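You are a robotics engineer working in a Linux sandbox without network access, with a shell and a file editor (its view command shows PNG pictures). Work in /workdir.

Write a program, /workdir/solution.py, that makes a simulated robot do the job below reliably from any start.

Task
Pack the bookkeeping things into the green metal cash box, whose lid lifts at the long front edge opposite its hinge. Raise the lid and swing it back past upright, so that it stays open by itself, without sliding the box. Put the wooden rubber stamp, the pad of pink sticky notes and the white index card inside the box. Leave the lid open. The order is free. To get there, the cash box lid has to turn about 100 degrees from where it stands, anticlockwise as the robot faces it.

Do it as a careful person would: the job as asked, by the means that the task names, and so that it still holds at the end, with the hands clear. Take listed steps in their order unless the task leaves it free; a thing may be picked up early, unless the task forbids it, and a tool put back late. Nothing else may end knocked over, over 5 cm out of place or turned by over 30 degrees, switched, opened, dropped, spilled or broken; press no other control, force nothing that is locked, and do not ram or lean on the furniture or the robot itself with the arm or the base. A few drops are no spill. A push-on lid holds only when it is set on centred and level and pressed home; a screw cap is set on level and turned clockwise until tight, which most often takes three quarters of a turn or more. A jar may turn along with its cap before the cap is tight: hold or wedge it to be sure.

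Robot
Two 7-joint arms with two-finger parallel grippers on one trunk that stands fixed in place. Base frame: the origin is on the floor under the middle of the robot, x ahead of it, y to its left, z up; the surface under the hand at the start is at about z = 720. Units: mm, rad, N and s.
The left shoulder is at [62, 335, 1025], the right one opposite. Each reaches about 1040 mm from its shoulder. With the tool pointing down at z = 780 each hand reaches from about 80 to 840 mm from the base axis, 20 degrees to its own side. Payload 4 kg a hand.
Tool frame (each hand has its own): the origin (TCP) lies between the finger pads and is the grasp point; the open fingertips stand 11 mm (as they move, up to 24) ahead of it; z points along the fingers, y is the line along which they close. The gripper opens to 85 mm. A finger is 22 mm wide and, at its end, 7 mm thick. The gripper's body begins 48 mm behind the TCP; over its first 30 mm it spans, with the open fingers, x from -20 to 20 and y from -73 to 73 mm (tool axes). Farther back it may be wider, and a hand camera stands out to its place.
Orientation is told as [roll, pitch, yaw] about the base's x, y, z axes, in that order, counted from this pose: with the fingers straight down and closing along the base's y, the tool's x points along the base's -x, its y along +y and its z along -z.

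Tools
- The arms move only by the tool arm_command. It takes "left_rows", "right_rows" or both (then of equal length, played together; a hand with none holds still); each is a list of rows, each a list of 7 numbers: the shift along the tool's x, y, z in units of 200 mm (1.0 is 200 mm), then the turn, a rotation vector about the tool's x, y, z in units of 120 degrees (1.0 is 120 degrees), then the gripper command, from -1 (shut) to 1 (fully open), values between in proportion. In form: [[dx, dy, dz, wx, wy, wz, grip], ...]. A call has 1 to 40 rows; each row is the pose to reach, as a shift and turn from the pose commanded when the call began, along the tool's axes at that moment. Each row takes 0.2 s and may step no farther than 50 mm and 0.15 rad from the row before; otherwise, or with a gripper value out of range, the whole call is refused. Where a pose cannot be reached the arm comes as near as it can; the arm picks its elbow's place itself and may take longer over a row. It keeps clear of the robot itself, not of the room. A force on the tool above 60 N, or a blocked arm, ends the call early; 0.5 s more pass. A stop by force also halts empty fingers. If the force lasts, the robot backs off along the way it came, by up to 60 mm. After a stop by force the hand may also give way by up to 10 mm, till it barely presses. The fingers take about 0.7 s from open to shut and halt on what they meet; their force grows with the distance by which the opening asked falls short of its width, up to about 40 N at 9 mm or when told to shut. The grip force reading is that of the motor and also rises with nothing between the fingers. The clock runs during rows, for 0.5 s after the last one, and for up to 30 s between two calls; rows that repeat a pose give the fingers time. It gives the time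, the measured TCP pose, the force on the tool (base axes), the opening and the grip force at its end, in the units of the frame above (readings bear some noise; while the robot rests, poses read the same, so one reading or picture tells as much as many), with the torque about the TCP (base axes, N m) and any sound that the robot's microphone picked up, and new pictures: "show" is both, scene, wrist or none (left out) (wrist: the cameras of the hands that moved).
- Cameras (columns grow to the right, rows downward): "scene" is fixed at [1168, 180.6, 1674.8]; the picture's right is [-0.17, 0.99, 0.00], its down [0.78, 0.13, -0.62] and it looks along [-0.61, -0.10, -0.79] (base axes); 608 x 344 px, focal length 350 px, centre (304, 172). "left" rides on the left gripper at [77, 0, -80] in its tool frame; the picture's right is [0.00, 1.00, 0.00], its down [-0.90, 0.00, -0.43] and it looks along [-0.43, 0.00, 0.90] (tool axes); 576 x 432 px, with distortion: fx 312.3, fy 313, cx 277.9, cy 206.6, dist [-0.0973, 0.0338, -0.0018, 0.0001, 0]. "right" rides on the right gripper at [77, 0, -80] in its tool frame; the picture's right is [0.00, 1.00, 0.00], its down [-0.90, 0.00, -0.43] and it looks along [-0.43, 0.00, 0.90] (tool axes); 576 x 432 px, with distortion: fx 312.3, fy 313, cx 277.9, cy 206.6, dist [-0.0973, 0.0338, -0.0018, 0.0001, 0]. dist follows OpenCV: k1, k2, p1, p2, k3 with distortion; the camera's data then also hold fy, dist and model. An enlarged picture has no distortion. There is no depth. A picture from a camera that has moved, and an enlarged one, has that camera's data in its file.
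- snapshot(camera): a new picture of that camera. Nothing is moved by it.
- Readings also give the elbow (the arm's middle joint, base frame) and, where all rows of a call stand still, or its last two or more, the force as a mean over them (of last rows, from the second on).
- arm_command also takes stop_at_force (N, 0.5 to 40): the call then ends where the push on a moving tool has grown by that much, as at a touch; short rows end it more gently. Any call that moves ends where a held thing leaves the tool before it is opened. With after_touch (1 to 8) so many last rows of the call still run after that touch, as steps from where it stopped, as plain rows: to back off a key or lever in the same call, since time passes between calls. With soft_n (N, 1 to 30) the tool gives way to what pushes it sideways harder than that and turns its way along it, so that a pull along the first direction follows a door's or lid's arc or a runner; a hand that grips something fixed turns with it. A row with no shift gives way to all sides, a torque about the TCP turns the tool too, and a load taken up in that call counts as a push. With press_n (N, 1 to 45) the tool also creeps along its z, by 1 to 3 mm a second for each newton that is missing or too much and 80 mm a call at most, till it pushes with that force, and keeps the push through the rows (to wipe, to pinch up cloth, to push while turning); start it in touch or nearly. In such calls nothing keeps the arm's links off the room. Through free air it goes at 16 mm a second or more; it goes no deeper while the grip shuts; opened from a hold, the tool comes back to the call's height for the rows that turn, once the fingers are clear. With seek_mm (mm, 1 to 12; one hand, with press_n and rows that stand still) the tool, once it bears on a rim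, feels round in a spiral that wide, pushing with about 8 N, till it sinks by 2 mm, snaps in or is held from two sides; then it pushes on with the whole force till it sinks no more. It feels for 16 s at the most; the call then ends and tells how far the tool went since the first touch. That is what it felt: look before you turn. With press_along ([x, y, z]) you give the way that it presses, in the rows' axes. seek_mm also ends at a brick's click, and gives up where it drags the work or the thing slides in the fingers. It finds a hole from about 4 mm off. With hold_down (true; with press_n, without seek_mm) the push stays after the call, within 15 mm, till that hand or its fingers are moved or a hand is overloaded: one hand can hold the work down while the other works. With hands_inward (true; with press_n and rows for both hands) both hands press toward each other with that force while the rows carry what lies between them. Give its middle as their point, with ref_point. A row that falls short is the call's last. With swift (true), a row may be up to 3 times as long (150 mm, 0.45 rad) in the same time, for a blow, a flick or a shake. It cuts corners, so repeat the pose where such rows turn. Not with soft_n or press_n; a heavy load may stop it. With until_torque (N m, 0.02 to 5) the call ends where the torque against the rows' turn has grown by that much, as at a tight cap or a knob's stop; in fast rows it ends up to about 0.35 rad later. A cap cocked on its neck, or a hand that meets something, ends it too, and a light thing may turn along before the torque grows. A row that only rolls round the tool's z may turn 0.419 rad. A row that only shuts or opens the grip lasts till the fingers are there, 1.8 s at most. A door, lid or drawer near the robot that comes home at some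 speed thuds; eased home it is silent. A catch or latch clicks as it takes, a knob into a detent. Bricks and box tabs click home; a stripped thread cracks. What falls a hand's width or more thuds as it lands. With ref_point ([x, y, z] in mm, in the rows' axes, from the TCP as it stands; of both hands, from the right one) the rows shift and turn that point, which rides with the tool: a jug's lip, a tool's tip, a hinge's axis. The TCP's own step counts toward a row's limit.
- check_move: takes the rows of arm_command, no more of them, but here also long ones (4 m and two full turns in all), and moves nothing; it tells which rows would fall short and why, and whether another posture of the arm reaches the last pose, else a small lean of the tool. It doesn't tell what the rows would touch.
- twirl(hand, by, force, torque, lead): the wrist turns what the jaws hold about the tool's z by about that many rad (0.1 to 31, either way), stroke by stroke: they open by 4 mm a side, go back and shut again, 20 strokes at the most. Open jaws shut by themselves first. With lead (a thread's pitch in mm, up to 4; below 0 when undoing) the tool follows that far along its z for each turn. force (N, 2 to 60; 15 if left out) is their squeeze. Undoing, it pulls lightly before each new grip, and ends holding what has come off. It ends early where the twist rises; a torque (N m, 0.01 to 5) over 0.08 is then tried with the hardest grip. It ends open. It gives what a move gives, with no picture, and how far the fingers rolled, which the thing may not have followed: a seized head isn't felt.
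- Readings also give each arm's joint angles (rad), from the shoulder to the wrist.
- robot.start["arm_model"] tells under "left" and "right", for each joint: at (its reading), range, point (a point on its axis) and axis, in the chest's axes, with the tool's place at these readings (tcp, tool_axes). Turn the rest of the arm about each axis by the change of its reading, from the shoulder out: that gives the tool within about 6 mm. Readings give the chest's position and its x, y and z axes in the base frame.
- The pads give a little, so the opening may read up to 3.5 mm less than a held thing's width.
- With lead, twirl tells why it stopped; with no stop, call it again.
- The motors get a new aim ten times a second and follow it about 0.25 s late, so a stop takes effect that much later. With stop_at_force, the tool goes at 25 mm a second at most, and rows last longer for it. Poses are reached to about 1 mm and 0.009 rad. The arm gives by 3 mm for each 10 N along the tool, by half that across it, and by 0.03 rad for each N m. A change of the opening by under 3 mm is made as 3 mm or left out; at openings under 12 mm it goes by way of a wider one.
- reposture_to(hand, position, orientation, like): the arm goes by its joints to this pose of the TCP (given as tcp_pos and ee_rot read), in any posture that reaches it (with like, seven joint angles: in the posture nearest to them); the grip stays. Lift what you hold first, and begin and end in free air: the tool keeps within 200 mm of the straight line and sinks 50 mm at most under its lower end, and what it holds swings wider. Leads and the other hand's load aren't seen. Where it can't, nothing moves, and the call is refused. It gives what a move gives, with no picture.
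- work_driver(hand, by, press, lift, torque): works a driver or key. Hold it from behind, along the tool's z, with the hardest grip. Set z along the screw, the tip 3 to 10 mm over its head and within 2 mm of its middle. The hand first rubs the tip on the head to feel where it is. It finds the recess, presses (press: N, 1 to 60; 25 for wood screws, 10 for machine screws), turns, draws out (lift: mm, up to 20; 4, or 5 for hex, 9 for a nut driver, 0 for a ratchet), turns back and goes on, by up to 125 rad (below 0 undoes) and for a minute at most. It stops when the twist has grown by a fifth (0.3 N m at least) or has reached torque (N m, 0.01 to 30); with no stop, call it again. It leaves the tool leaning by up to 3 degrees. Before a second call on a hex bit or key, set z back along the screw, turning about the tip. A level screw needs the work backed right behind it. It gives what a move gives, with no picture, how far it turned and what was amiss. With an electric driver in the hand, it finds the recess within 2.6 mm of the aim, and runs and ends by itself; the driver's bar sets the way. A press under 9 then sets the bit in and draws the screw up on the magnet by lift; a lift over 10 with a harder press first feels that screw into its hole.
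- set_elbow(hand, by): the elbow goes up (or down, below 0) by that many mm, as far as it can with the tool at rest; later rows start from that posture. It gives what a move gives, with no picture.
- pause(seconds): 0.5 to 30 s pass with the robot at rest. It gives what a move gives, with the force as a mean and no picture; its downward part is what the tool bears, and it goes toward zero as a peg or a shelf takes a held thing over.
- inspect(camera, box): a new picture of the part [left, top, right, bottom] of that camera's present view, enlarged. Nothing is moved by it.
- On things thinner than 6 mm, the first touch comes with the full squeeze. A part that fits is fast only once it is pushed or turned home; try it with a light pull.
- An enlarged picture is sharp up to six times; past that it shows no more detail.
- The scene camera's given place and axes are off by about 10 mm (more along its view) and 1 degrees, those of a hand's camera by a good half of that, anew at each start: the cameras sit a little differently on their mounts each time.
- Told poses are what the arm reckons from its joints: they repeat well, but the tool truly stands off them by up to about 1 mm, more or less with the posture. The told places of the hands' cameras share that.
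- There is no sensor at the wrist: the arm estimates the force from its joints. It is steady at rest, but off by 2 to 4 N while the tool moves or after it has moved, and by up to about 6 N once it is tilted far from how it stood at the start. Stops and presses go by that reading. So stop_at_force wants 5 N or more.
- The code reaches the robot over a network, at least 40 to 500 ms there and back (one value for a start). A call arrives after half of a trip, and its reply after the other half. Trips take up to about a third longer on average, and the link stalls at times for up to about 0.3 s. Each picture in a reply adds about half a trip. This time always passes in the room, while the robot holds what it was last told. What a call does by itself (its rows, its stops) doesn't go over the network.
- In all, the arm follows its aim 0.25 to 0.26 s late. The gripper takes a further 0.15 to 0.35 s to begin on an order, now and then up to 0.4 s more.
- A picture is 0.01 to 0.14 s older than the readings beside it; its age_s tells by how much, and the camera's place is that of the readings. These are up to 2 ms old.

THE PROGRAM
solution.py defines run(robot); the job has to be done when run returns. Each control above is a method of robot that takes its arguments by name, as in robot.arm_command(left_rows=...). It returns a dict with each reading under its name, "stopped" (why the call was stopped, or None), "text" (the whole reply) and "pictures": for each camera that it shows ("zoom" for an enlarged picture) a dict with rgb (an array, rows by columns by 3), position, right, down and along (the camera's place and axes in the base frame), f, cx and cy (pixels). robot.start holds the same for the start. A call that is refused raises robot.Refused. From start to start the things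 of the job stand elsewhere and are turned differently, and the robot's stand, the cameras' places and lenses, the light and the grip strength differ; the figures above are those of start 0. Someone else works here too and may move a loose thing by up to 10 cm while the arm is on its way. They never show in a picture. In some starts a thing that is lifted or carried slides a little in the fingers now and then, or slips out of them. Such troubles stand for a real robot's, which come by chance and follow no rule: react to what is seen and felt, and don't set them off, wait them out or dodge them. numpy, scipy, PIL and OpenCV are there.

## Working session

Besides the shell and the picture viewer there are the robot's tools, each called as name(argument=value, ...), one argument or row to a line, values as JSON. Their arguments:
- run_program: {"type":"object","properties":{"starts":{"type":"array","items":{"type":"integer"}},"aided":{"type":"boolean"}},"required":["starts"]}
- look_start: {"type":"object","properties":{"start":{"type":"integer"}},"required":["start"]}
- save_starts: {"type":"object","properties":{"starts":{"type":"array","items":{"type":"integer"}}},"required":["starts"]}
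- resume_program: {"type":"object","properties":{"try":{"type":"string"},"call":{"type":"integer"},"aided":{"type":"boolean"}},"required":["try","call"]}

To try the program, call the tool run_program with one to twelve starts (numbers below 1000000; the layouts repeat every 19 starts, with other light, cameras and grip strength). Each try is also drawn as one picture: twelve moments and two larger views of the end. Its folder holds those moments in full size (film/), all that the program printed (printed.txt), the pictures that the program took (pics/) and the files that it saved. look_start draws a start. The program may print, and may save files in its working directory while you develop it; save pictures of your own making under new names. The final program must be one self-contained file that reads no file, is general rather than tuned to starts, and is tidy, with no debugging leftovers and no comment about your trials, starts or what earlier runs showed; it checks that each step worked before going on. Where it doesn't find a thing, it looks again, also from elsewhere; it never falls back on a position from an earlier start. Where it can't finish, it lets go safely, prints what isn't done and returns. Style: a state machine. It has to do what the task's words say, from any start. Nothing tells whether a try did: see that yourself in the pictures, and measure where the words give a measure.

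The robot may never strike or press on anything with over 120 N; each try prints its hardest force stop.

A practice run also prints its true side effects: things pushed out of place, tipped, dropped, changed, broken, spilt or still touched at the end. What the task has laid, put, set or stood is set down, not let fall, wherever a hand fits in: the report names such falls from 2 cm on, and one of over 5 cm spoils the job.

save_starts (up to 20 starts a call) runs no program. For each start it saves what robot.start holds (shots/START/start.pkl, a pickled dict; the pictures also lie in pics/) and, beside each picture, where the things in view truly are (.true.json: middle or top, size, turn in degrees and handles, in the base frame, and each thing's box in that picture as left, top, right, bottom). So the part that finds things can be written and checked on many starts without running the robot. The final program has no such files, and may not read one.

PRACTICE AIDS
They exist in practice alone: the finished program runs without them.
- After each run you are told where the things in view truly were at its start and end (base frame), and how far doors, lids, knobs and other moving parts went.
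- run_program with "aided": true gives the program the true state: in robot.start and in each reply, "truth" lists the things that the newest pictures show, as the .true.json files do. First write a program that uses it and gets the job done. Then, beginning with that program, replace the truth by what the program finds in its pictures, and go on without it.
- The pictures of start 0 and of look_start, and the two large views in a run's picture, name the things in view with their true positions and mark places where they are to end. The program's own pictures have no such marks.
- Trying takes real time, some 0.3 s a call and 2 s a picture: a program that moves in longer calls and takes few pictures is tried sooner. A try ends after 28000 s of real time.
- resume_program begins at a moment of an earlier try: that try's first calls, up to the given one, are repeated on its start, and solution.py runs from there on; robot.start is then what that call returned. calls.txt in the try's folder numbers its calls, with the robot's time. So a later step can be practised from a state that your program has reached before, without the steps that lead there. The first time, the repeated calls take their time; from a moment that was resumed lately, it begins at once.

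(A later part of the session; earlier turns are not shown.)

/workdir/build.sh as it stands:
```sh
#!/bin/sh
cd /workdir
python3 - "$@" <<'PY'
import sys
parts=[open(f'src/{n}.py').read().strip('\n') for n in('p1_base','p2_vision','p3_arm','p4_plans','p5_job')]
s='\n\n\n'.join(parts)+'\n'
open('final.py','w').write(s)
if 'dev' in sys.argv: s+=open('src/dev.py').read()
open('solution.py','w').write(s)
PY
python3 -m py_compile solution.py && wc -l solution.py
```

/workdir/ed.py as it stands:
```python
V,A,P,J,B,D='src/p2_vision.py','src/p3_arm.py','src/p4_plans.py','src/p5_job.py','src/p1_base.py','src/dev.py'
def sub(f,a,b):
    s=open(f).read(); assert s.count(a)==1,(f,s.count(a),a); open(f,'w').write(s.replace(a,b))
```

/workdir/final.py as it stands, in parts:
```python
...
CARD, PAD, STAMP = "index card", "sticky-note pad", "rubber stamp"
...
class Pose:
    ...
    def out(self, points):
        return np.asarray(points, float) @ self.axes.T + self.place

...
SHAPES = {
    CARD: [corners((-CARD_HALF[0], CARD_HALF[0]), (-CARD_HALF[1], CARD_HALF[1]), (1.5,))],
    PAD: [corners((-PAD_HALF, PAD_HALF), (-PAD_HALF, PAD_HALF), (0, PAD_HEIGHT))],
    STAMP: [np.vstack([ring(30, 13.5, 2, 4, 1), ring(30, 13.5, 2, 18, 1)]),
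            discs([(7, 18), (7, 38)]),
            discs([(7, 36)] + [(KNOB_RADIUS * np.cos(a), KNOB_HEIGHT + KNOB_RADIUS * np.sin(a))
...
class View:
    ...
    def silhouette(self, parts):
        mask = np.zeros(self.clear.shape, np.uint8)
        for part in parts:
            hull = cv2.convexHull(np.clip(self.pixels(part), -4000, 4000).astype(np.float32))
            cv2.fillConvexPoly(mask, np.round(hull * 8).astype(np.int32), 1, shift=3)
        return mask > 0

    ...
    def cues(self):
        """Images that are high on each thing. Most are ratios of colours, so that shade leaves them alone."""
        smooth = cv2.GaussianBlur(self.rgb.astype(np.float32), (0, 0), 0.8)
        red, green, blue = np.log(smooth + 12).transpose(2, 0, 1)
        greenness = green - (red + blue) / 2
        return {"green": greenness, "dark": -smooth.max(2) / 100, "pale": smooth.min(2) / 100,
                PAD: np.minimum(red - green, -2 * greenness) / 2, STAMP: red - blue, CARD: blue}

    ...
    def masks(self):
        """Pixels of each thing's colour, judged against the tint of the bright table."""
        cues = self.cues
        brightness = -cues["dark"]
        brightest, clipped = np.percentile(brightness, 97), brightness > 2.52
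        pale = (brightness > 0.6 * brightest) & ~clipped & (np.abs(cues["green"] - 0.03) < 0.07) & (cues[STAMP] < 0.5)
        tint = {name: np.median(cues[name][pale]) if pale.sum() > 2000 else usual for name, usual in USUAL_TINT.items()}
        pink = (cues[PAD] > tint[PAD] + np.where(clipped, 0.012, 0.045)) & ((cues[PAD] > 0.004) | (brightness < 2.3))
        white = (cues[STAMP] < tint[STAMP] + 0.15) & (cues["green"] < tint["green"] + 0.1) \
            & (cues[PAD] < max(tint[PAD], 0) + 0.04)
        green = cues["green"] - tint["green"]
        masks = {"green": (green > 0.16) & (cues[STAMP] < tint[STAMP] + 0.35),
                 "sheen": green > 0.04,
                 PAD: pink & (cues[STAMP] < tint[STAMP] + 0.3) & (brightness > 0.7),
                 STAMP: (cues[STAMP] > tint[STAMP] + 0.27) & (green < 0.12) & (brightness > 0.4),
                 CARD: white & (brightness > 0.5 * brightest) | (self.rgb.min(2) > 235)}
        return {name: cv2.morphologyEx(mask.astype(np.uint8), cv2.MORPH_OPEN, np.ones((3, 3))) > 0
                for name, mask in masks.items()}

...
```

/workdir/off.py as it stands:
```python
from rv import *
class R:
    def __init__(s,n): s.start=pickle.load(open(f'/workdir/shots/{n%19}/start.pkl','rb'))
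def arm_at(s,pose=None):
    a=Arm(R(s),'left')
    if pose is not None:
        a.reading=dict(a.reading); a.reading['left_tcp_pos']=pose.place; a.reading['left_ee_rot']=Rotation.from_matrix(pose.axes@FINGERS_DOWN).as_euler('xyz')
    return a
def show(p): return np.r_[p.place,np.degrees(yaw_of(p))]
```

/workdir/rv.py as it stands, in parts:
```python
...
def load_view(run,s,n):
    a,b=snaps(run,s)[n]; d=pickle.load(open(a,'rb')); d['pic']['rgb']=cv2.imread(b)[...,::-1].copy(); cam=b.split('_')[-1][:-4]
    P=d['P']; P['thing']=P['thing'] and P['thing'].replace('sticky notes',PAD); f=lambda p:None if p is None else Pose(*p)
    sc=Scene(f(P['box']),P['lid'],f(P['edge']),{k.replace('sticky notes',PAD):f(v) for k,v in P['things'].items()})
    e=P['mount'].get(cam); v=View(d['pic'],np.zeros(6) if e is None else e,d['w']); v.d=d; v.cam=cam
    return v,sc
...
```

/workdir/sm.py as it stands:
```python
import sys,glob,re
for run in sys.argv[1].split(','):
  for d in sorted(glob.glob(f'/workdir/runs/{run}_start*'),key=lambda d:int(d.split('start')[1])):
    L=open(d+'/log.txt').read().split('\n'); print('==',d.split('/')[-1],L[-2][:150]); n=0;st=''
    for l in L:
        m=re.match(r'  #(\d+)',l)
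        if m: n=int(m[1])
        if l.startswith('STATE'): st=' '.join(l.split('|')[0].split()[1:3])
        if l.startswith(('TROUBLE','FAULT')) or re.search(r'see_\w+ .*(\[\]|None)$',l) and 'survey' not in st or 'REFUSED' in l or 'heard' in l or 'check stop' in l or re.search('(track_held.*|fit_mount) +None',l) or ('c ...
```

run_program(
  starts=[116,117,118,119,120,121,122,123,124,125,126,127],
  aided=true,
)

```text
start 116: the program ran to its end; ended at 296 s after 185 calls; force stops 0; side effects: none; picture: runs/045_start116/film.png
truly, at the start (base frame, mm): cash box lid middle [518.0, -260.0, 796.0], turned to -0.0 degrees (shut 0.0, open 105.0); rubber stamp middle [572.0, -101.0, 759.0], turned -137.0 degrees; sticky notes middle [572.0, 150.0, 725.0], turned -73.0 degrees; index card middle [712.0, 271.0, 721.0], turned -43.0 degrees; cash box middle [520.0, -258.0, 746.0], turned -45.0 degrees
truly, at the end (base frame, mm): cash box lid middle [612.0, -166.0, 854.0], turned to 105.0 degrees (shut 0.0, open 105.0); rubber stamp middle [434.0, -244.0, 763.0], turned 135.0 degrees; cash box top [520.0, -258.0, 724.0], turned -45.0 degrees; sticky notes middle [503.0, -230.0, 729.0], turned 135.0 degrees; index card middle [548.0, -290.0, 731.0], turned -45.0 degrees; cash box middle [520.0, -258.0, 746.0], turned -45.0 degrees
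truly, parts that move: cash box lid turns from 0 (shut) to 105 (open) degrees: -0 at the start, -0 to 105 on the way, 105 at the end
The lid is open and all three things are in the box.

start 117: the program ran to its end; ended at 319 s after 184 calls; force stops 0; side effects: none; picture: runs/045_start117/film.png
truly, at the start (base frame, mm): cash box lid middle [518.0, -189.0, 796.0], turned to -0.0 degrees (shut 0.0, open 105.0); rubber stamp middle [648.0, 11.0, 759.0], turned -39.0 degrees; sticky notes middle [421.0, 64.0, 725.0], turned 20.0 degrees; index card middle [751.0, 205.0, 721.0], turned 115.0 degrees
truly, at the end (base frame, mm): cash box lid middle [612.0, -96.0, 854.0], turned to 105.0 degrees (shut 0.0, open 105.0); rubber stamp middle [442.0, -164.0, 763.0], turned -44.0 degrees; cash box top [520.0, -187.0, 724.0], turned -45.0 degrees; sticky notes middle [519.0, -157.0, 729.0], turned -46.0 degrees; index card middle [548.0, -209.0, 732.0], turned 135.0 degrees; cash box middle [520.0, -187.0, 746.0], turned -45.0 degrees
truly, parts that move: cash box lid turns from 0 (shut) to 105 (open) degrees: -0 at the start, -0 to 105 on the way, 105 at the end
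The lid is open and all three things are in the box.

start 118: the program ran to its end; ended at 358 s after 212 calls; force stops 0; side effects: none; picture: runs/045_start118/film.png
truly, at the start (base frame, mm): cash box lid middle [553.0, -154.0, 796.0], turned to -0.0 degrees (shut 0.0, open 105.0); rubber stamp middle [712.0, 234.0, 759.0], turned -169.0 degrees; sticky notes middle [549.0, 141.0, 725.0], turned 33.0 degrees; index card middle [841.0, 306.0, 721.0], turned -110.0 degrees
truly, at the end (base frame, mm): cash box lid middle [647.0, -60.0, 854.0], turned to 105.0 degrees (shut 0.0, open 105.0); rubber stamp middle [467.0, -137.0, 763.0], turned 136.0 degrees; cash box top [555.0, -152.0, 724.0], turned -45.0 degrees; sticky notes middle [554.0, -122.0, 729.0], turned -134.0 degrees; index card middle [602.0, -199.0, 725.0], turned -137.0 degrees; cash box middle [555.0, -152.0, 746.0], turned -45.0 degrees
truly, parts that move: cash box lid turns from 0 (shut) to 105 (open) degrees: -0 at the start, -0 to 105 on the way, 105 at the end
grasp: the sticky-note pad is not where it was
set_down: stopped in row 23 (left hand): the held thing left the tool; the commanded pose is now the measured one
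The lid is open and all three things are in the box.

start 119: the program ran to its end; ended at 329 s after 212 calls; force stops 0; side effects: none; picture: runs/045_start119/film.png
truly, at the start (base frame, mm): cash box lid middle [518.0, -189.0, 796.0], turned to -0.0 degrees (shut 0.0, open 105.0); rubber stamp middle [567.0, 228.0, 759.0], turned -156.0 degrees; sticky notes middle [546.0, 7.0, 725.0], turned -95.0 degrees; index card middle [747.0, 331.0, 721.0], turned 102.0 degrees; cash box middle [520.0, -187.0, 746.0], turned -45.0 degrees
truly, at the end (base frame, mm): cash box lid middle [612.0, -96.0, 854.0], turned to 105.0 degrees (shut 0.0, open 105.0); rubber stamp middle [435.0, -172.0, 763.0], turned 135.0 degrees; cash box top [520.0, -187.0, 724.0], turned -45.0 degrees; sticky notes middle [519.0, -158.0, 729.0], turned 135.0 degrees; index card middle [544.0, -217.0, 732.0], turned 127.0 degrees; cash box middle [520.0, -187.0, 746.0], turned -45.0 degrees
truly, parts that move: cash box lid turns from 0 (shut) to 105 (open) degrees: -0 at the start, -0 to 105 on the way, 105 at the end
grasp: the rubber stamp is not where it was
grasp: the rubber stamp is not where it was
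The lid is open and all three things are in the box.

start 120: the program ran to its end; ended at 285 s after 162 calls; force stops 0; side effects: none; picture: runs/045_start120/film.png
truly, at the start (base frame, mm): cash box lid middle [553.0, -224.0, 796.0], turned to -0.0 degrees (shut 0.0, open 105.0); rubber stamp middle [713.0, 42.0, 759.0], turned -161.0 degrees; sticky notes middle [590.0, 184.0, 725.0], turned -171.0 degrees; index card middle [738.0, 298.0, 721.0], turned 64.0 degrees
truly, at the end (base frame, mm): cash box lid middle [647.0, -131.0, 854.0], turned to 105.0 degrees (shut 0.0, open 105.0); rubber stamp middle [477.0, -200.0, 763.0], turned 134.0 degrees; cash box top [555.0, -223.0, 724.0], turned -45.0 degrees; sticky notes middle [554.0, -191.0, 729.0], turned 44.0 degrees; index card middle [614.0, -273.0, 725.0], turned 45.0 degrees; cash box middle [555.0, -223.0, 746.0], turned -45.0 degrees
truly, parts that move: cash box lid turns from 0 (shut) to 105 (open) degrees: -0 at the start, -0 to 105 on the way, 105 at the end
set_down: the sticky-note pad has slipped out
The lid is open and all three things are in the box.
The sticky-note pad was not set down: it slipped out of the fingers and fell into the box.

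start 121: the program ran to its end; ended at 270 s after 142 calls; force stops 0; side effects: none; picture: runs/045_start121/film.png
truly, at the start (base frame, mm): cash box lid middle [483.0, -224.0, 796.0], turned to -0.0 degrees (shut 0.0, open 105.0); rubber stamp middle [705.0, 115.0, 759.0], turned 29.0 degrees; sticky notes middle [468.0, 82.0, 725.0], turned -115.0 degrees; index card middle [610.0, 253.0, 721.0], turned -110.0 degrees; cash box middle [484.0, -223.0, 746.0], turned -45.0 degrees
truly, at the end (base frame, mm): cash box lid middle [576.0, -131.0, 854.0], turned to 105.0 degrees (shut 0.0, open 105.0); rubber stamp middle [400.0, -206.0, 763.0], turned -46.0 degrees; cash box top [484.0, -223.0, 724.0], turned -45.0 degrees; sticky notes middle [486.0, -193.0, 729.0], turned 134.0 degrees; index card middle [514.0, -242.0, 733.0], turned -69.0 degrees; cash box middle [484.0, -223.0, 746.0], turned -45.0 degrees
truly, parts that move: cash box lid turns from 0 (shut) to 105 (open) degrees: -0 at the start, -0 to 105 on the way, 105 at the end
The lid is open and all three things are in the box.

start 122: the program ran to its end; ended at 336 s after 170 calls; force stops 0; side effects: none; picture: runs/045_start122/film.png
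truly, at the start (base frame, mm): cash box lid middle [518.0, -189.0, 796.0], turned to -0.0 degrees (shut 0.0, open 105.0); rubber stamp middle [658.0, 146.0, 759.0], turned -121.0 degrees; sticky notes middle [561.0, 194.0, 725.0], turned 112.0 degrees; index card middle [763.0, 353.0, 721.0], turned -150.0 degrees
truly, at the end (base frame, mm): cash box lid middle [612.0, -96.0, 854.0], turned to 105.0 degrees (shut 0.0, open 105.0); rubber stamp middle [447.0, -143.0, 763.0], turned -135.0 degrees; cash box top [520.0, -188.0, 724.0], turned -45.0 degrees; sticky notes middle [522.0, -163.0, 729.0], turned -44.0 degrees; index card middle [550.0, -218.0, 732.0], turned 135.0 degrees; cash box middle [520.0, -188.0, 746.0], turned -45.0 degrees
truly, parts that move: cash box lid turns from 0 (shut) to 105 (open) degrees: -0 at the start, -0 to 105 on the way, 105 at the end
set_down: the sticky-note pad has slipped out
The lid is open and all three things are in the box.
The sticky-note pad was not set down: it slipped out of the fingers and fell into the box.

start 123: the program ran to its end; ended at 268 s after 165 calls; force stops 0; side effects: none; picture: runs/045_start123/film.png
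truly, at the start (base frame, mm): cash box lid middle [518.0, -189.0, 796.0], turned to -0.0 degrees (shut 0.0, open 105.0); rubber stamp middle [647.0, 61.0, 759.0], turned 34.0 degrees; sticky notes middle [348.0, 1.0, 725.0], turned -117.0 degrees; index card middle [728.0, 334.0, 721.0], turned -111.0 degrees; cash box middle [520.0, -187.0, 746.0], turned -45.0 degrees
truly, at the end (base frame, mm): cash box lid middle [612.0, -96.0, 854.0], turned to 105.0 degrees (shut 0.0, open 105.0); rubber stamp middle [437.0, -172.0, 763.0], turned -45.0 degrees; cash box top [520.0, -187.0, 724.0], turned -45.0 degrees; sticky notes middle [520.0, -159.0, 729.0], turned -135.0 degrees; index card middle [571.0, -238.0, 725.0], turned -138.0 degrees; cash box middle [520.0, -187.0, 746.0], turned -45.0 degrees
truly, parts that move: cash box lid turns from 0 (shut) to 105 (open) degrees: -0 at the start, -0 to 105 on the way, 105 at the end
The lid is open and all three things are in the box.

start 124: the program ran to its end; ended at 375 s after 190 calls; force stops 0; side effects: none; picture: runs/045_start124/film.png
truly, at the start (base frame, mm): cash box lid middle [518.0, -189.0, 796.0], turned to -0.0 degrees (shut 0.0, open 105.0); rubber stamp middle [630.0, 12.0, 759.0], turned 143.0 degrees; sticky notes middle [637.0, 169.0, 725.0], turned 61.0 degrees; index card middle [704.0, 330.0, 721.0], turned 38.0 degrees; cash box middle [520.0, -187.0, 746.0], turned -45.0 degrees
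truly, at the end (base frame, mm): cash box lid middle [612.0, -95.0, 854.0], turned to 105.0 degrees (shut 0.0, open 105.0); rubber stamp middle [434.0, -173.0, 763.0], turned 135.0 degrees; cash box top [520.0, -187.0, 724.0], turned -45.0 degrees; sticky notes middle [521.0, -156.0, 729.0], turned -44.0 degrees; index card middle [567.0, -238.0, 725.0], turned 46.0 degrees; cash box middle [520.0, -187.0, 746.0], turned -45.0 degrees
truly, parts that move: cash box lid turns from 0 (shut) to 105 (open) degrees: -0 at the start, -0 to 105 on the way, 105 at the end
The lid is open and all three things are in the box.

start 125: the program ran to its end; ended at 293 s after 189 calls; force stops 0; side effects: none; picture: runs/045_start125/film.png
truly, at the start (base frame, mm): cash box lid middle [518.0, -189.0, 796.0], turned to -0.0 degrees (shut 0.0, open 105.0); rubber stamp middle [564.0, -46.0, 759.0], turned 78.0 degrees; sticky notes middle [414.0, 23.0, 725.0], turned 106.0 degrees; index card middle [647.0, 228.0, 721.0], turned -153.0 degrees; cash box middle [520.0, -187.0, 746.0], turned -45.0 degrees
truly, at the end (base frame, mm): cash box lid middle [612.0, -96.0, 854.0], turned to 105.0 degrees (shut 0.0, open 105.0); rubber stamp middle [441.0, -164.0, 763.0], turned 134.0 degrees; cash box top [520.0, -187.0, 724.0], turned -45.0 degrees; sticky notes middle [520.0, -156.0, 729.0], turned 45.0 degrees; index card middle [564.0, -237.0, 725.0], turned -134.0 degrees; cash box middle [520.0, -187.0, 746.0], turned -45.0 degrees
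truly, parts that move: cash box lid turns from 0 (shut) to 105 (open) degrees: -0 at the start, -0 to 105 on the way, 105 at the end
The lid is open and all three things are in the box.

start 126: the program ran to its end; ended at 270 s after 151 calls; force stops 0; side effects: none; picture: runs/045_start126/film.png
truly, at the start (base frame, mm): cash box lid middle [483.0, -224.0, 796.0], turned to -0.0 degrees (shut 0.0, open 105.0); rubber stamp middle [575.0, -5.0, 759.0], turned 18.0 degrees; sticky notes middle [453.0, 34.0, 725.0], turned 91.0 degrees; index card middle [718.0, 226.0, 721.0], turned 97.0 degrees; cash box middle [484.0, -223.0, 746.0], turned -45.0 degrees
truly, at the end (base frame, mm): cash box lid middle [576.0, -131.0, 854.0], turned to 105.0 degrees (shut 0.0, open 105.0); rubber stamp middle [406.0, -200.0, 763.0], turned -46.0 degrees; cash box top [484.0, -223.0, 724.0], turned -45.0 degrees; sticky notes middle [485.0, -194.0, 729.0], turned 135.0 degrees; index card middle [505.0, -251.0, 733.0], turned 124.0 degrees; cash box middle [484.0, -223.0, 746.0], turned -45.0 degrees
truly, parts that move: cash box lid turns from 0 (shut) to 105 (open) degrees: -0 at the start, -0 to 105 on the way, 105 at the end
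The lid is open and all three things are in the box.

start 127: the program ran to its end; ended at 395 s after 224 calls; force stops 0; side effects: none; picture: runs/045_start127/film.png
truly, at the start (base frame, mm): cash box lid middle [518.0, -189.0, 796.0], turned to -0.0 degrees (shut 0.0, open 105.0); rubber stamp middle [597.0, 167.0, 759.0], turned 125.0 degrees; sticky notes middle [535.0, 82.0, 725.0], turned -60.0 degrees; index card middle [725.0, 401.0, 721.0], turned 47.0 degrees; cash box middle [520.0, -187.0, 746.0], turned -45.0 degrees
truly, at the end (base frame, mm): cash box lid middle [612.0, -96.0, 854.0], turned to 105.0 degrees (shut 0.0, open 105.0); rubber stamp middle [440.0, -166.0, 763.0], turned 135.0 degrees; cash box top [520.0, -187.0, 724.0], turned -45.0 degrees; sticky notes middle [521.0, -157.0, 729.0], turned -135.0 degrees; index card middle [568.0, -234.0, 725.0], turned 44.0 degrees; cash box middle [520.0, -187.0, 746.0], turned -45.0 degrees
truly, parts that move: cash box lid turns from 0 (shut) to 105 (open) degrees: -0 at the start, -0 to 105 on the way, 105 at the end
lay_card: stopped in row 5 (left hand): the held thing left the tool; the commanded pose is now the measured one
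The lid is open and all three things are in the box.
```

```bash
cd /workdir && python3 sm.py 045 | cut -c1-170 | grep -v "^==" ; grep -n -B14 -A1 "TROUBLE grasp" runs/045_start119/log.txt | sed -e 's/ q \[[^]]*\]//' -e "s/\[('cash box l.*('rubber sta'/stamp/" -e "s/('sticky not.*//" | grep -v STATE | cut -c1-170
```

```text
   41 grasp sticky-note | TROUBLE grasp the sticky-note pad is not where it was
   167 set_down rubber | TROUBLE set_down stopped in row 23 (left hand): the held thing left the tool; the commanded pose is now the measured one
   156 grasp rubber |  see_solid rubber stamp []
   156 grasp rubber | TROUBLE grasp the rubber stamp is not where it was
   171 grasp rubber |  see_solid rubber stamp []
   171 grasp rubber | TROUBLE grasp the rubber stamp is not where it was
   59 set_down sticky-note | TROUBLE set_down the sticky-note pad has slipped out
   54 set_down sticky-note | TROUBLE set_down the sticky-note pad has slipped out
   126 lay_card index | TROUBLE lay_card stopped in row 5 (left hand): the held thing left the tool; the commanded pose is now the measured one
171-  #146 arm_ l n=22 t 234.1 [533.3, -183.6, 840.2] F [1.1, 1.7, 1.0] w 85.0 0.0  
172-  #147 snap left stamp, [567.0, 228.0, 759.0], -156.0, 0), 
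173-      see_sheet index card [(0.82, array([ 541.5, -216.9,  724. ,  129.1]), 1.0)]
175-  #149 arm_ l n=19 t 239.9 [513.7, 238.5, 879.1] F [1.6, 0.2, -0.1] w 85.0 0.0  
176-  #150 snap left stamp, [567.0, 228.0, 759.0], -156.0, 0), 
177-      see_solid rubber stamp [(0.95, array([566.7, 228.3, 720. ,  25.8]), 1.0)]
179-  #152 arm_ l n=9 t 248.0 [566.8, 229.2, 877.4] F [-0.6, -0.2, -0.3] w 85.0 0.0  
180-  #153 snap left stamp, [567.0, 228.0, 759.0], -156.0, 0), 
181-      see_solid rubber stamp [(0.93, array([566.9, 227.8, 720. ,  24.5]), 1.0)]
182-  #155 arm_ l n=2 t 250.3 [567.1, 227.4, 833.7] F [1.4, 1.6, -1.0] w 85.0 0.1  
183-  #156 snap left stamp, [567.0, 228.0, 759.0], -156.0, 0), 
184-      see_solid rubber stamp []
185:TROUBLE grasp the rubber stamp is not where it was
--
190-  #161 arm_ l n=7 t 257.4 [499.2, 265.8, 1005.4] F [0.9, 0.5, -0.6] w 85.0 0.1  
191-  #162 snap right stamp, [567.0, 228.0, 759.0], -156.0, 0), 
192-      track_box  (0.99, array([ 519.6, -184.3,  720. ,   44.9]), 105.0)
194-  #164 arm_ l n=12 t 261.0 [515.0, 238.6, 877.6] F [2.0, 1.2, 0.8] w 85.0 0.1  
195-  #165 snap left stamp, [567.0, 228.0, 759.0], -156.0, 0), 
196-      see_solid rubber stamp [(0.95, array([566.6, 227.9, 720. ,  25.6]), 1.0)]
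198-  #167 arm_ l n=9 t 268.8 [566.8, 228.1, 879.0] F [2.8, -0.3, 0.5] w 85.0 0.0  
199-  #168 snap left stamp, [567.0, 228.0, 759.0], -156.0, 0), 
200-      see_solid rubber stamp [(0.94, array([566.7, 227.9, 720. ,  24.3]), 1.0)]
201-  #170 arm_ l n=2 t 271.0 [567.0, 227.2, 832.4] F [-0.5, -0.5, -0.4] w 85.0 0.0  
202-  #171 snap left stamp, [567.0, 228.0, 759.0], -156.0, 0), 
203-      see_solid rubber stamp []
204:TROUBLE grasp the rubber stamp is not where it was
```

```bash
cd /workdir && cat t36.py; python3 t36.py 045:119:156:s 045:119:153:s; grep -A12 "#171 " runs/045_start119/log.txt | head -0; grep "see_solid rubber" runs/045_start119/log.txt
```

```text
from off import *
ims=[]
for a in sys.argv[1:]:
    run,s,n,name=a.split(':'); name={'p':PAD,'s':STAMP,'c':CARD,'g':'green'}[name]
    v,sc=load_view(run,s,int(n)); im=v.rgb.copy(); im[v.masks[name]]=(im[v.masks[name]]*0.4+(0,0,150)).astype(np.uint8); im[~v.clear]//=2
    cues=v.cues; b=-cues['dark']; br=np.percentile(b,97); pale=(b>0.6*br)&(b<=2.52)&(np.abs(cues['green']-0.05)<0.1)&(cues[STAMP]<0.5)
    print(a,pale.sum(),{k:round(float(np.median(cues[k][pale])),3) for k in('green',PAD,STAMP)})
    if name in(PAD,STAMP):
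        print([(int(m.sum()/v.scale(c)**2),c) for m,c in v.blobs(name,728,300,1e6)])
    P=v.d['P']
    if P['grip'] is not None:
        hand,grip=Pose(*P['left']),Pose(*P['grip']); im=draw(v,[(hand*grip).out(p) for p in SHAPES[name]],im)
        for sag in(0,12):
            r=fit_shape(v,name,lambda x:[(hand*Pose(x[:3],turned([0,x[3],0]))*grip).out(p) for p in SHAPES[name]],(*(-sag*UP@hand.axes*(1,0,1)),0),(15,2,15,0.3),20); print(r[0]*(1,1,1,57),r[1:])
    ims.append(lab(im,a))
mont(ims,3,'a',1)
045:119:156:s 126132 {'green': 0.037, 'sticky-note pad': -0.037, 'rubber stamp': 0.107}
[(16366, array([543.1, 323.1, 728. ])), (10847, array([404.1, 195.1, 728. ]))]
045:119:153:s 20049 {'green': 0.037, 'sticky-note pad': -0.037, 'rubber stamp': 0.166}
[(2740, array([563. , 235.6, 728. ]))]
      see_solid rubber stamp []
      see_solid rubber stamp [(0.84, array([552.5, 213.1, 720. ,  26.6]), 1.0)]
      see_solid rubber stamp [(0.95, array([566.5, 227.7, 720. ,  25.1]), 1.0)]
      see_solid rubber stamp [(0.95, array([566.7, 228.3, 720. ,  25.8]), 1.0)]
      see_solid rubber stamp [(0.93, array([566.9, 227.8, 720. ,  24.5]), 1.0)]
      see_solid rubber stamp []
      see_solid rubber stamp [(0.95, array([566.6, 227.9, 720. ,  25.6]), 1.0)]
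      see_solid rubber stamp [(0.94, array([566.7, 227.9, 720. ,  24.3]), 1.0)]
      see_solid rubber stamp []
      see_solid rubber stamp [(0.96, array([566.9, 227.9, 720. ,  26. ]), 1.0)]
      see_solid rubber stamp [(0.95, array([566.9, 227.8, 720. ,  24.2]), 1.0)]
      see_solid rubber stamp [(0.94, array([566.8, 227.7, 720. ,  24.3]), 1.0)]
      see_solid rubber stamp [(0.75, array([ 434.2, -171.7,  724. ,  -42. ]), 1.0)]
```

View /workdir/view/a.png

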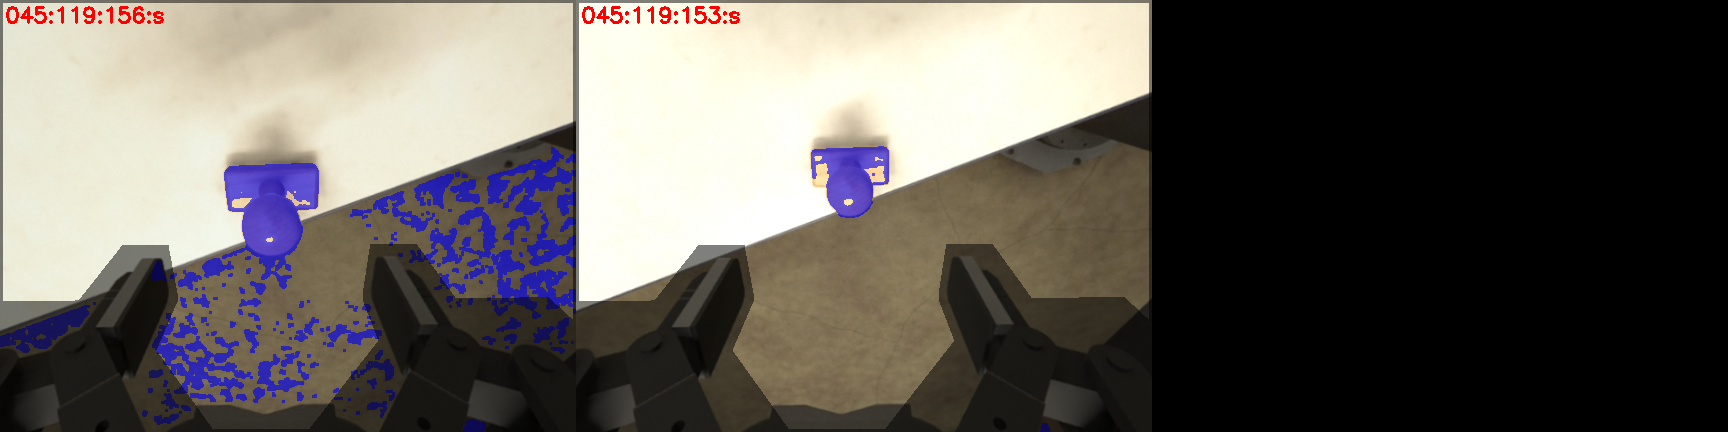

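```bash
cd /workdir && cat t31.py; python3 - <<'E'
from off import *
for n in (153,156,171):
    v,sc=load_view('045',119,n); c=v.cues[STAMP]; s=v.silhouette([sc.things[STAMP].out(p) for p in SHAPES[STAMP]])
    print(n,np.percentile(c[s],[5,25,50,75,95]).round(2).tolist(),np.percentile(c[290:380,200:340],[5,50,95]).round(2).tolist(), np.percentile(-v.cues['dark'][s],[5,50]),np.percentile(-v.cues['dark'][290:380,200:340],[50,95]))
E
```

```text
# detection rates on run views and start pictures, with made-up casts and gains
from off import *
import re,json
from multiprocessing import Pool
NM={'rubber sta':STAMP,'sticky not':PAD,'index card':CARD}
def cases():
    C=[]
    for d in sorted(glob.glob('/workdir/runs/03[1-9]_start*')+glob.glob('/workdir/runs/04*_start*')):
        run,s=re.match(r'.*/(\d+)_start(\d+)',d).groups()
        if not os.path.exists(d+'/log.txt'): continue
        L=open(d+'/log.txt').read().split('\n'); seen=Counter()
        for i,l in enumerate(L):
            m=re.match(r'  #(\d+) snap left',l)
            if not m or not L[i+1].strip().startswith(('see_solid','see_card','see_sheet')): continue
            name=CARD if 'see_card' in L[i+1] or 'see_sheet index' in L[i+1] else PAD if 'sticky' in L[i+1] else STAMP
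            for k,c,y,t in re.findall(r"\('([a-z ]+)', \[([^\]]*)\], (-?[\d.]+), (\d+)\)",l):
                c=np.array([float(x) for x in c.split(',')])
                if NM.get(k)==name and t=='0' and c[2] in(721,725,759) and not(name==CARD and c[2]==725):
                    seen[name]+=1
                    if seen[name]<=(2 if s not in('61','68') else 8): C.append((run,s,int(m[1]),name,c,float(y)))
    return C
def alter(v,gain,rb,g):
    v.rgb=np.clip(v.rgb.astype(np.float32)*gain*np.exp([rb/2,g,-rb/2]),0,255).astype(np.uint8)
VAR=[(1,0,0),(1,0.12,0.05),(1,-0.1,-0.03),(0.8,0,0.06),(1.2,0,0),(1.2,0.1,0.04),(1.4,0,0)]
def f(c):
    run,s,n,name,cen,yaw=c; out=[]
    pose=Pose(at_height(cen,720),yawed(radians(yaw)))
    for var in VAR:
        v,sc=load_view(run,s,n)
        sil=v.silhouette([pose.out(p) for p in SHAPES[name]]); px=v.pixels(pose.out(np.vstack(SHAPES[name])))
        if not v.shows(px).mean()>0.9: return None
        if s in('61','68') and var!=VAR[0]: out.append(np.nan); continue
        alter(v,*var); r=see_thing(v,name,pose.place+(10,-10,0),110)
        out.append(np.linalg.norm(level(r[0].place-pose.place))+100*(r[0].axes[2,2]<0.9) if r else -1)
    return out
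if __name__=='__main__':
    C=[c for c in cases() if len(sys.argv)<2 or c[3][:3] in sys.argv[1]]; R=Pool(2).map(f,C)
    for name in (PAD,STAMP,CARD):
        X=np.array([r for c,r in zip(C,R) if r and c[3]==name])
        if not len(X): continue
        print(name,len(X),'missed',(X<0).sum(0),'wrong',(X>6).sum(0),'p90',np.nanpercentile(np.where(X<0,np.nan,X),90,axis=0))
        print('  ',[(c[1],c[2],[k for k,x in enumerate(r) if x<0 or x>6]) for c,r in zip(C,R) if r and c[3]==name and any(x<0 or x>6 for x in r[:5])][:25])
153 [0.39, 0.46, 0.59, 0.7, 0.77] [0.35, 0.37, 0.39] [1.8 2.5] [1.3 1.4]
156 [0.37, 0.44, 0.61, 0.72, 0.78] [0.35, 0.37, 0.39] [1.6 2.2] [1.2 1.2]
171 [0.37, 0.44, 0.61, 0.72, 0.78] [0.35, 0.37, 0.39] [1.5 2.2] [1.2 1.2]
```

```bash
cd /workdir && sed -e "s/c\[2\] in(721,725,759)/c[2] in(721,725,759,763)/" -e "s/seen\[name\]<=(2 if s not in('61','68') else 8)/seen[name]<=8/" -e "s/pose=Pose(at_height(cen,720)/z=724 if cen[2]==763 else 720; pose=Pose(at_height(cen,z)/" -e "s/(10,-10,0),110)/(10,-10,0),110,z)/" -e "s/glob.glob('\/workdir\/runs\/03\[1-9\]_start\*')+//" -e "s/^VAR=.*/VAR=[(1,0,0),(1,0.12,0.05),(1,-0.1,-0.03),(0.7,0,0.03),(1.25,0,0)]/" t31.py > t41.py && time python3 t41.py rub
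python3 - <<'E'
from ed import *
sub(V,'''                 STAMP: (cues[STAMP] > tint[STAMP] + 0.27) & (green < 0.12) & (brightness > 0.4),
''','''                 STAMP: wooden & (green < 0.12) & (brightness > 0.4),
''')
sub(V,'''        green = cues["green"] - tint["green"]
''','''        wooden = cues[STAMP] > tint[STAMP] + np.where(brightness > 0.6 * brightest, 0.27, 0.35)
        green = cues["green"] - tint["green"]
''')
E
time python3 t41.py rub
```

```text
Still running in the background as job /tmp/bash_jobs.1000/2db43974819f (pid 11668).
```

```bash
cat /tmp/bash_jobs.1000/2db43974819f/stdout /tmp/bash_jobs.1000/2db43974819f/stderr
```

```text
rubber stamp 328 missed [ 2  0  4  2 10] wrong [0 0 0 0 0] p90 [2.3 2.3 2.3 2.3 2.4]
   [('70', 130, [4]), ('70', 133, [4]), ('70', 136, [4]), ('93', 273, [4]), ('119', 16, [4]), ('119', 153, [2, 3, 4]), ('119', 156, [0, 2, 4]), ('119', 165, [4]), ('119', 168, [2, 3, 4]), ('119', 171, [0, 2, 4])]

real	13m41.549s
user	25m14.741s
sys	0m8.337s
```

```bash
cat /tmp/bash_jobs.1000/2db43974819f/stdout
```

```text
rubber stamp 328 missed [ 2  0  4  2 10] wrong [0 0 0 0 0] p90 [2.3 2.3 2.3 2.3 2.4]
   [('70', 130, [4]), ('70', 133, [4]), ('70', 136, [4]), ('93', 273, [4]), ('119', 16, [4]), ('119', 153, [2, 3, 4]), ('119', 156, [0, 2, 4]), ('119', 165, [4]), ('119', 168, [2, 3, 4]), ('119', 171, [0, 2, 4])]
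rubber stamp 328 missed [ 0  0  0  0 10] wrong [0 0 0 0 0] p90 [2.3 2.3 2.3 2.3 2.4]
   [('70', 130, [4]), ('70', 133, [4]), ('70', 136, [4]), ('93', 273, [4]), ('119', 16, [4]), ('119', 153, [4]), ('119', 156, [4]), ('119', 165, [4]), ('119', 168, [4]), ('119', 171, [4])]
```

```bash
cd /workdir && ./build.sh dev
```

```text
1829 solution.py
```

run_program(
  starts=[128,129,130,131,132,133,134,135,136,137,138,139],
  aided=true,
)

```text
start 128: the program ran to its end; ended at 329 s after 219 calls; force stops 0; side effects: none; picture: runs/046_start128/film.png
truly, at the start (base frame, mm): cash box lid middle [483.0, -224.0, 796.0], turned to -0.0 degrees (shut 0.0, open 105.0); rubber stamp middle [556.0, 202.0, 759.0], turned -129.0 degrees; sticky notes middle [578.0, -4.0, 725.0], turned -18.0 degrees; index card middle [725.0, 355.0, 721.0], turned -172.0 degrees
truly, at the end (base frame, mm): cash box lid middle [576.0, -131.0, 854.0], turned to 105.0 degrees (shut 0.0, open 105.0); rubber stamp middle [406.0, -201.0, 763.0], turned -46.0 degrees; cash box top [484.0, -223.0, 724.0], turned -45.0 degrees; sticky notes middle [485.0, -194.0, 729.0], turned -136.0 degrees; index card middle [521.0, -267.0, 729.0], turned -143.0 degrees; cash box middle [484.0, -223.0, 746.0], turned -45.0 degrees
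truly, parts that move: cash box lid turns from 0 (shut) to 105 (open) degrees: -0 at the start, -0 to 105 on the way, 105 at the end
grasp: stopped in row 3 (left hand): the held thing left the tool; the commanded pose is now the measured one
The lid is open and all three things are in the box.

start 129: the program ran to its end; ended at 393 s after 219 calls; force stops 0; side effects: none; picture: runs/046_start129/film.png
truly, at the start (base frame, mm): cash box lid middle [553.0, -154.0, 796.0], turned to -0.0 degrees (shut 0.0, open 105.0); rubber stamp middle [457.0, 37.0, 759.0], turned -104.0 degrees; sticky notes middle [565.0, 220.0, 725.0], turned -93.0 degrees; index card middle [776.0, 235.0, 721.0], turned -17.0 degrees; cash box middle [555.0, -152.0, 746.0], turned -45.0 degrees
truly, at the end (base frame, mm): cash box lid middle [647.0, -60.0, 854.0], turned to 105.0 degrees (shut 0.0, open 105.0); rubber stamp middle [478.0, -132.0, 763.0], turned -45.0 degrees; cash box top [555.0, -152.0, 724.0], turned -45.0 degrees; sticky notes middle [558.0, -124.0, 729.0], turned 45.0 degrees; index card middle [587.0, -182.0, 732.0], turned -48.0 degrees; cash box middle [555.0, -152.0, 746.0], turned -45.0 degrees
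truly, parts that move: cash box lid turns from 0 (shut) to 105 (open) degrees: -0 at the start, -0 to 105 on the way, 105 at the end
set_down: stopped in row 13 (left hand): the held thing left the tool; the commanded pose is now the measured one
The lid is open and all three things are in the box.

start 130: the program ran to its end; ended at 307 s after 196 calls; force stops 0; side effects: none; picture: runs/046_start130/film.png
truly, at the start (base frame, mm): cash box lid middle [483.0, -224.0, 796.0], turned to -0.0 degrees (shut 0.0, open 105.0); rubber stamp middle [535.0, -47.0, 759.0], turned -173.0 degrees; sticky notes middle [577.0, 71.0, 725.0], turned 58.0 degrees; index card middle [728.0, 315.0, 721.0], turned -82.0 degrees; cash box middle [484.0, -223.0, 746.0], turned -45.0 degrees
truly, at the end (base frame, mm): cash box lid middle [576.0, -131.0, 854.0], turned to 105.0 degrees (shut 0.0, open 105.0); rubber stamp middle [408.0, -172.0, 763.0], turned -135.0 degrees; cash box top [484.0, -223.0, 724.0], turned -45.0 degrees; sticky notes middle [487.0, -194.0, 729.0], turned -45.0 degrees; index card middle [504.0, -248.0, 733.0], turned -57.0 degrees; cash box middle [484.0, -223.0, 746.0], turned -45.0 degrees
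truly, parts that move: cash box lid turns from 0 (shut) to 105 (open) degrees: -0 at the start, -0 to 105 on the way, 105 at the end
grasp: the sticky-note pad is not where it was
The lid is open and all three things are in the box.

start 131: the program ran to its end; ended at 407 s after 222 calls; force stops 0; side effects: none; picture: runs/046_start131/film.png
truly, at the start (base frame, mm): cash box lid middle [589.0, -189.0, 796.0], turned to -0.0 degrees (shut 0.0, open 105.0); rubber stamp middle [687.0, 30.0, 759.0], turned -134.0 degrees; sticky notes middle [527.0, 44.0, 725.0], turned -130.0 degrees; index card middle [750.0, 277.0, 721.0], turned 9.0 degrees
truly, at the end (base frame, mm): cash box lid middle [682.0, -96.0, 854.0], turned to 105.0 degrees (shut 0.0, open 105.0); rubber stamp middle [503.0, -175.0, 763.0], turned -44.0 degrees; cash box top [590.0, -187.0, 724.0], turned -45.0 degrees; sticky notes middle [582.0, -151.0, 729.0], turned 135.0 degrees; index card middle [631.0, -237.0, 725.0], turned 44.0 degrees; cash box middle [590.0, -187.0, 746.0], turned -45.0 degrees
truly, parts that move: cash box lid turns from 0 (shut) to 105 (open) degrees: -0 at the start, -0 to 105 on the way, 105 at the end
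The lid is open and all three things are in the box.

start 132: the program ran to its end; ended at 331 s after 223 calls; force stops 0; side effects: none; picture: runs/046_start132/film.png
truly, at the start (base frame, mm): cash box lid middle [518.0, -189.0, 796.0], turned to -0.0 degrees (shut 0.0, open 105.0); rubber stamp middle [607.0, 30.0, 759.0], turned -99.0 degrees; sticky notes middle [448.0, 37.0, 725.0], turned -44.0 degrees; index card middle [745.0, 218.0, 721.0], turned -28.0 degrees; cash box middle [520.0, -187.0, 746.0], turned -45.0 degrees
truly, at the end (base frame, mm): cash box lid middle [612.0, -96.0, 854.0], turned to 105.0 degrees (shut 0.0, open 105.0); rubber stamp middle [445.0, -166.0, 763.0], turned -45.0 degrees; cash box top [520.0, -188.0, 724.0], turned -45.0 degrees; sticky notes middle [523.0, -158.0, 729.0], turned 135.0 degrees; index card middle [544.0, -216.0, 733.0], turned -46.0 degrees; cash box middle [520.0, -188.0, 746.0], turned -45.0 degrees
truly, parts that move: cash box lid turns from 0 (shut) to 105 (open) degrees: -0 at the start, -0 to 105 on the way, 105 at the end
The lid is open and all three things are in the box.

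start 133: the program ran to its end; ended at 285 s after 152 calls; force stops 0; side effects: none; picture: runs/046_start133/film.png
truly, at the start (base frame, mm): cash box lid middle [518.0, -189.0, 796.0], turned to -0.0 degrees (shut 0.0, open 105.0); rubber stamp middle [726.0, 149.0, 759.0], turned -41.0 degrees; sticky notes middle [483.0, 151.0, 725.0], turned -131.0 degrees; index card middle [846.0, 315.0, 721.0], turned 91.0 degrees; cash box middle [520.0, -187.0, 746.0], turned -45.0 degrees
truly, at the end (base frame, mm): cash box lid middle [612.0, -96.0, 854.0], turned to 105.0 degrees (shut 0.0, open 105.0); rubber stamp middle [436.0, -172.0, 763.0], turned -46.0 degrees; cash box top [520.0, -188.0, 724.0], turned -45.0 degrees; sticky notes middle [520.0, -159.0, 729.0], turned 135.0 degrees; index card middle [549.0, -203.0, 733.0], turned 106.0 degrees; cash box middle [520.0, -188.0, 746.0], turned -45.0 degrees
truly, parts that move: cash box lid turns from 0 (shut) to 105 (open) degrees: -0 at the start, -0 to 105 on the way, 105 at the end
The lid is open and all three things are in the box.

start 134: the program ran to its end; ended at 280 s after 155 calls; force stops 0; side effects: none; picture: runs/046_start134/film.png
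truly, at the start (base frame, mm): cash box lid middle [483.0, -224.0, 796.0], turned to -0.0 degrees (shut 0.0, open 105.0); rubber stamp middle [594.0, -33.0, 759.0], turned -6.0 degrees; sticky notes middle [491.0, 153.0, 725.0], turned 40.0 degrees; index card middle [636.0, 152.0, 721.0], turned -52.0 degrees; cash box middle [484.0, -223.0, 746.0], turned -45.0 degrees
truly, at the end (base frame, mm): cash box lid middle [576.0, -131.0, 854.0], turned to 105.0 degrees (shut 0.0, open 105.0); rubber stamp middle [405.0, -201.0, 763.0], turned -45.0 degrees; cash box top [484.0, -223.0, 724.0], turned -45.0 degrees; sticky notes middle [485.0, -194.0, 729.0], turned -45.0 degrees; index card middle [505.0, -250.0, 733.0], turned -45.0 degrees; cash box middle [484.0, -223.0, 746.0], turned -45.0 degrees
truly, parts that move: cash box lid turns from 0 (shut) to 105 (open) degrees: -0 at the start, -0 to 105 on the way, 105 at the end
The lid is open and all three things are in the box.

start 135: the program ran to its end; ended at 361 s after 203 calls; force stops 0; side effects: none; picture: runs/046_start135/film.png
truly, at the start (base frame, mm): cash box lid middle [518.0, -260.0, 796.0], turned to -0.0 degrees (shut 0.0, open 105.0); rubber stamp middle [572.0, -101.0, 759.0], turned -137.0 degrees; sticky notes middle [572.0, 151.0, 725.0], turned -73.0 degrees; index card middle [712.0, 271.0, 721.0], turned -43.0 degrees
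truly, at the end (base frame, mm): cash box lid middle [612.0, -166.0, 854.0], turned to 105.0 degrees (shut 0.0, open 105.0); rubber stamp middle [434.0, -241.0, 763.0], turned 135.0 degrees; cash box top [520.0, -258.0, 724.0], turned -45.0 degrees; sticky notes middle [506.0, -228.0, 729.0], turned 134.0 degrees; index card middle [547.0, -290.0, 731.0], turned -47.0 degrees; cash box middle [520.0, -258.0, 746.0], turned -45.0 degrees
truly, parts that move: cash box lid turns from 0 (shut) to 105 (open) degrees: -0 at the start, -0 to 105 on the way, 105 at the end
grasp: the sticky-note pad is not where it was
The lid is open and all three things are in the box.

start 136: the program ran to its end; ended at 304 s after 163 calls; force stops 0; side effects: none; picture: runs/046_start136/film.png
truly, at the start (base frame, mm): cash box lid middle [518.0, -189.0, 796.0], turned to -0.0 degrees (shut 0.0, open 105.0); rubber stamp middle [648.0, 11.0, 759.0], turned -39.0 degrees; sticky notes middle [421.0, 64.0, 725.0], turned 20.0 degrees; index card middle [751.0, 205.0, 721.0], turned 115.0 degrees; cash box middle [520.0, -187.0, 746.0], turned -45.0 degrees
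truly, at the end (base frame, mm): cash box lid middle [612.0, -96.0, 854.0], turned to 105.0 degrees (shut 0.0, open 105.0); rubber stamp middle [434.0, -175.0, 763.0], turned -45.0 degrees; cash box top [520.0, -187.0, 724.0], turned -45.0 degrees; sticky notes middle [521.0, -160.0, 729.0], turned -45.0 degrees; index card middle [549.0, -215.0, 732.0], turned 136.0 degrees; cash box middle [520.0, -187.0, 746.0], turned -45.0 degrees
truly, parts that move: cash box lid turns from 0 (shut) to 105 (open) degrees: -0 at the start, -0 to 105 on the way, 105 at the end
The lid is open and all three things are in the box.

start 137: the program ran to its end; ended at 335 s after 184 calls; force stops 0; side effects: none; picture: runs/046_start137/film.png
truly, at the start (base frame, mm): cash box lid middle [553.0, -154.0, 796.0], turned to -0.0 degrees (shut 0.0, open 105.0); rubber stamp middle [712.0, 234.0, 759.0], turned -169.0 degrees; sticky notes middle [549.0, 141.0, 725.0], turned 33.0 degrees; index card middle [841.0, 306.0, 721.0], turned -110.0 degrees
truly, at the end (base frame, mm): cash box lid middle [647.0, -60.0, 854.0], turned to 105.0 degrees (shut 0.0, open 105.0); rubber stamp middle [472.0, -136.0, 763.0], turned 135.0 degrees; cash box top [555.0, -152.0, 724.0], turned -45.0 degrees; sticky notes middle [556.0, -122.0, 729.0], turned -45.0 degrees; index card middle [603.0, -199.0, 725.0], turned -137.0 degrees; cash box middle [555.0, -152.0, 746.0], turned -45.0 degrees
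truly, parts that move: cash box lid turns from 0 (shut) to 105 (open) degrees: -0 at the start, -0 to 105 on the way, 105 at the end
grasp: the sticky-note pad is not where it was
The lid is open and all three things are in the box.

start 138: the program ran to its end; ended at 341 s after 210 calls; force stops 0; side effects: none; picture: runs/046_start138/film.png
truly, at the start (base frame, mm): cash box lid middle [518.0, -189.0, 796.0], turned to -0.0 degrees (shut 0.0, open 105.0); rubber stamp middle [567.0, 228.0, 759.0], turned -156.0 degrees; sticky notes middle [546.0, 7.0, 725.0], turned -95.0 degrees; index card middle [747.0, 331.0, 721.0], turned 102.0 degrees; cash box middle [520.0, -187.0, 746.0], turned -45.0 degrees
truly, at the end (base frame, mm): cash box lid middle [612.0, -96.0, 854.0], turned to 105.0 degrees (shut 0.0, open 105.0); rubber stamp middle [435.0, -170.0, 763.0], turned 135.0 degrees; cash box top [520.0, -187.0, 724.0], turned -45.0 degrees; sticky notes middle [520.0, -157.0, 729.0], turned 135.0 degrees; index card middle [545.0, -210.0, 733.0], turned 129.0 degrees; cash box middle [520.0, -187.0, 746.0], turned -45.0 degrees
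truly, parts that move: cash box lid turns from 0 (shut) to 105 (open) degrees: -0 at the start, -0 to 105 on the way, 105 at the end
grasp: the sticky-note pad is not where it was
The lid is open and all three things are in the box.

start 139: the program ran to its end; ended at 277 s after 161 calls; force stops 0; side effects: none; picture: runs/046_start139/film.png
truly, at the start (base frame, mm): cash box lid middle [553.0, -224.0, 796.0], turned to -0.0 degrees (shut 0.0, open 105.0); rubber stamp middle [713.0, 42.0, 759.0], turned -161.0 degrees; sticky notes middle [590.0, 184.0, 725.0], turned -171.0 degrees; index card middle [738.0, 298.0, 721.0], turned 64.0 degrees; cash box middle [555.0, -223.0, 746.0], turned -45.0 degrees
truly, at the end (base frame, mm): cash box lid middle [647.0, -131.0, 854.0], turned to 105.0 degrees (shut 0.0, open 105.0); rubber stamp middle [472.0, -181.0, 763.0], turned -135.0 degrees; cash box top [555.0, -223.0, 724.0], turned -45.0 degrees; sticky notes middle [535.0, -201.0, 729.0], turned 45.0 degrees; index card middle [602.0, -272.0, 725.0], turned 43.0 degrees; cash box middle [555.0, -223.0, 746.0], turned -45.0 degrees
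truly, parts that move: cash box lid turns from 0 (shut) to 105 (open) degrees: -0 at the start, -0 to 105 on the way, 105 at the end
The lid is open and all three things are in the box.
```

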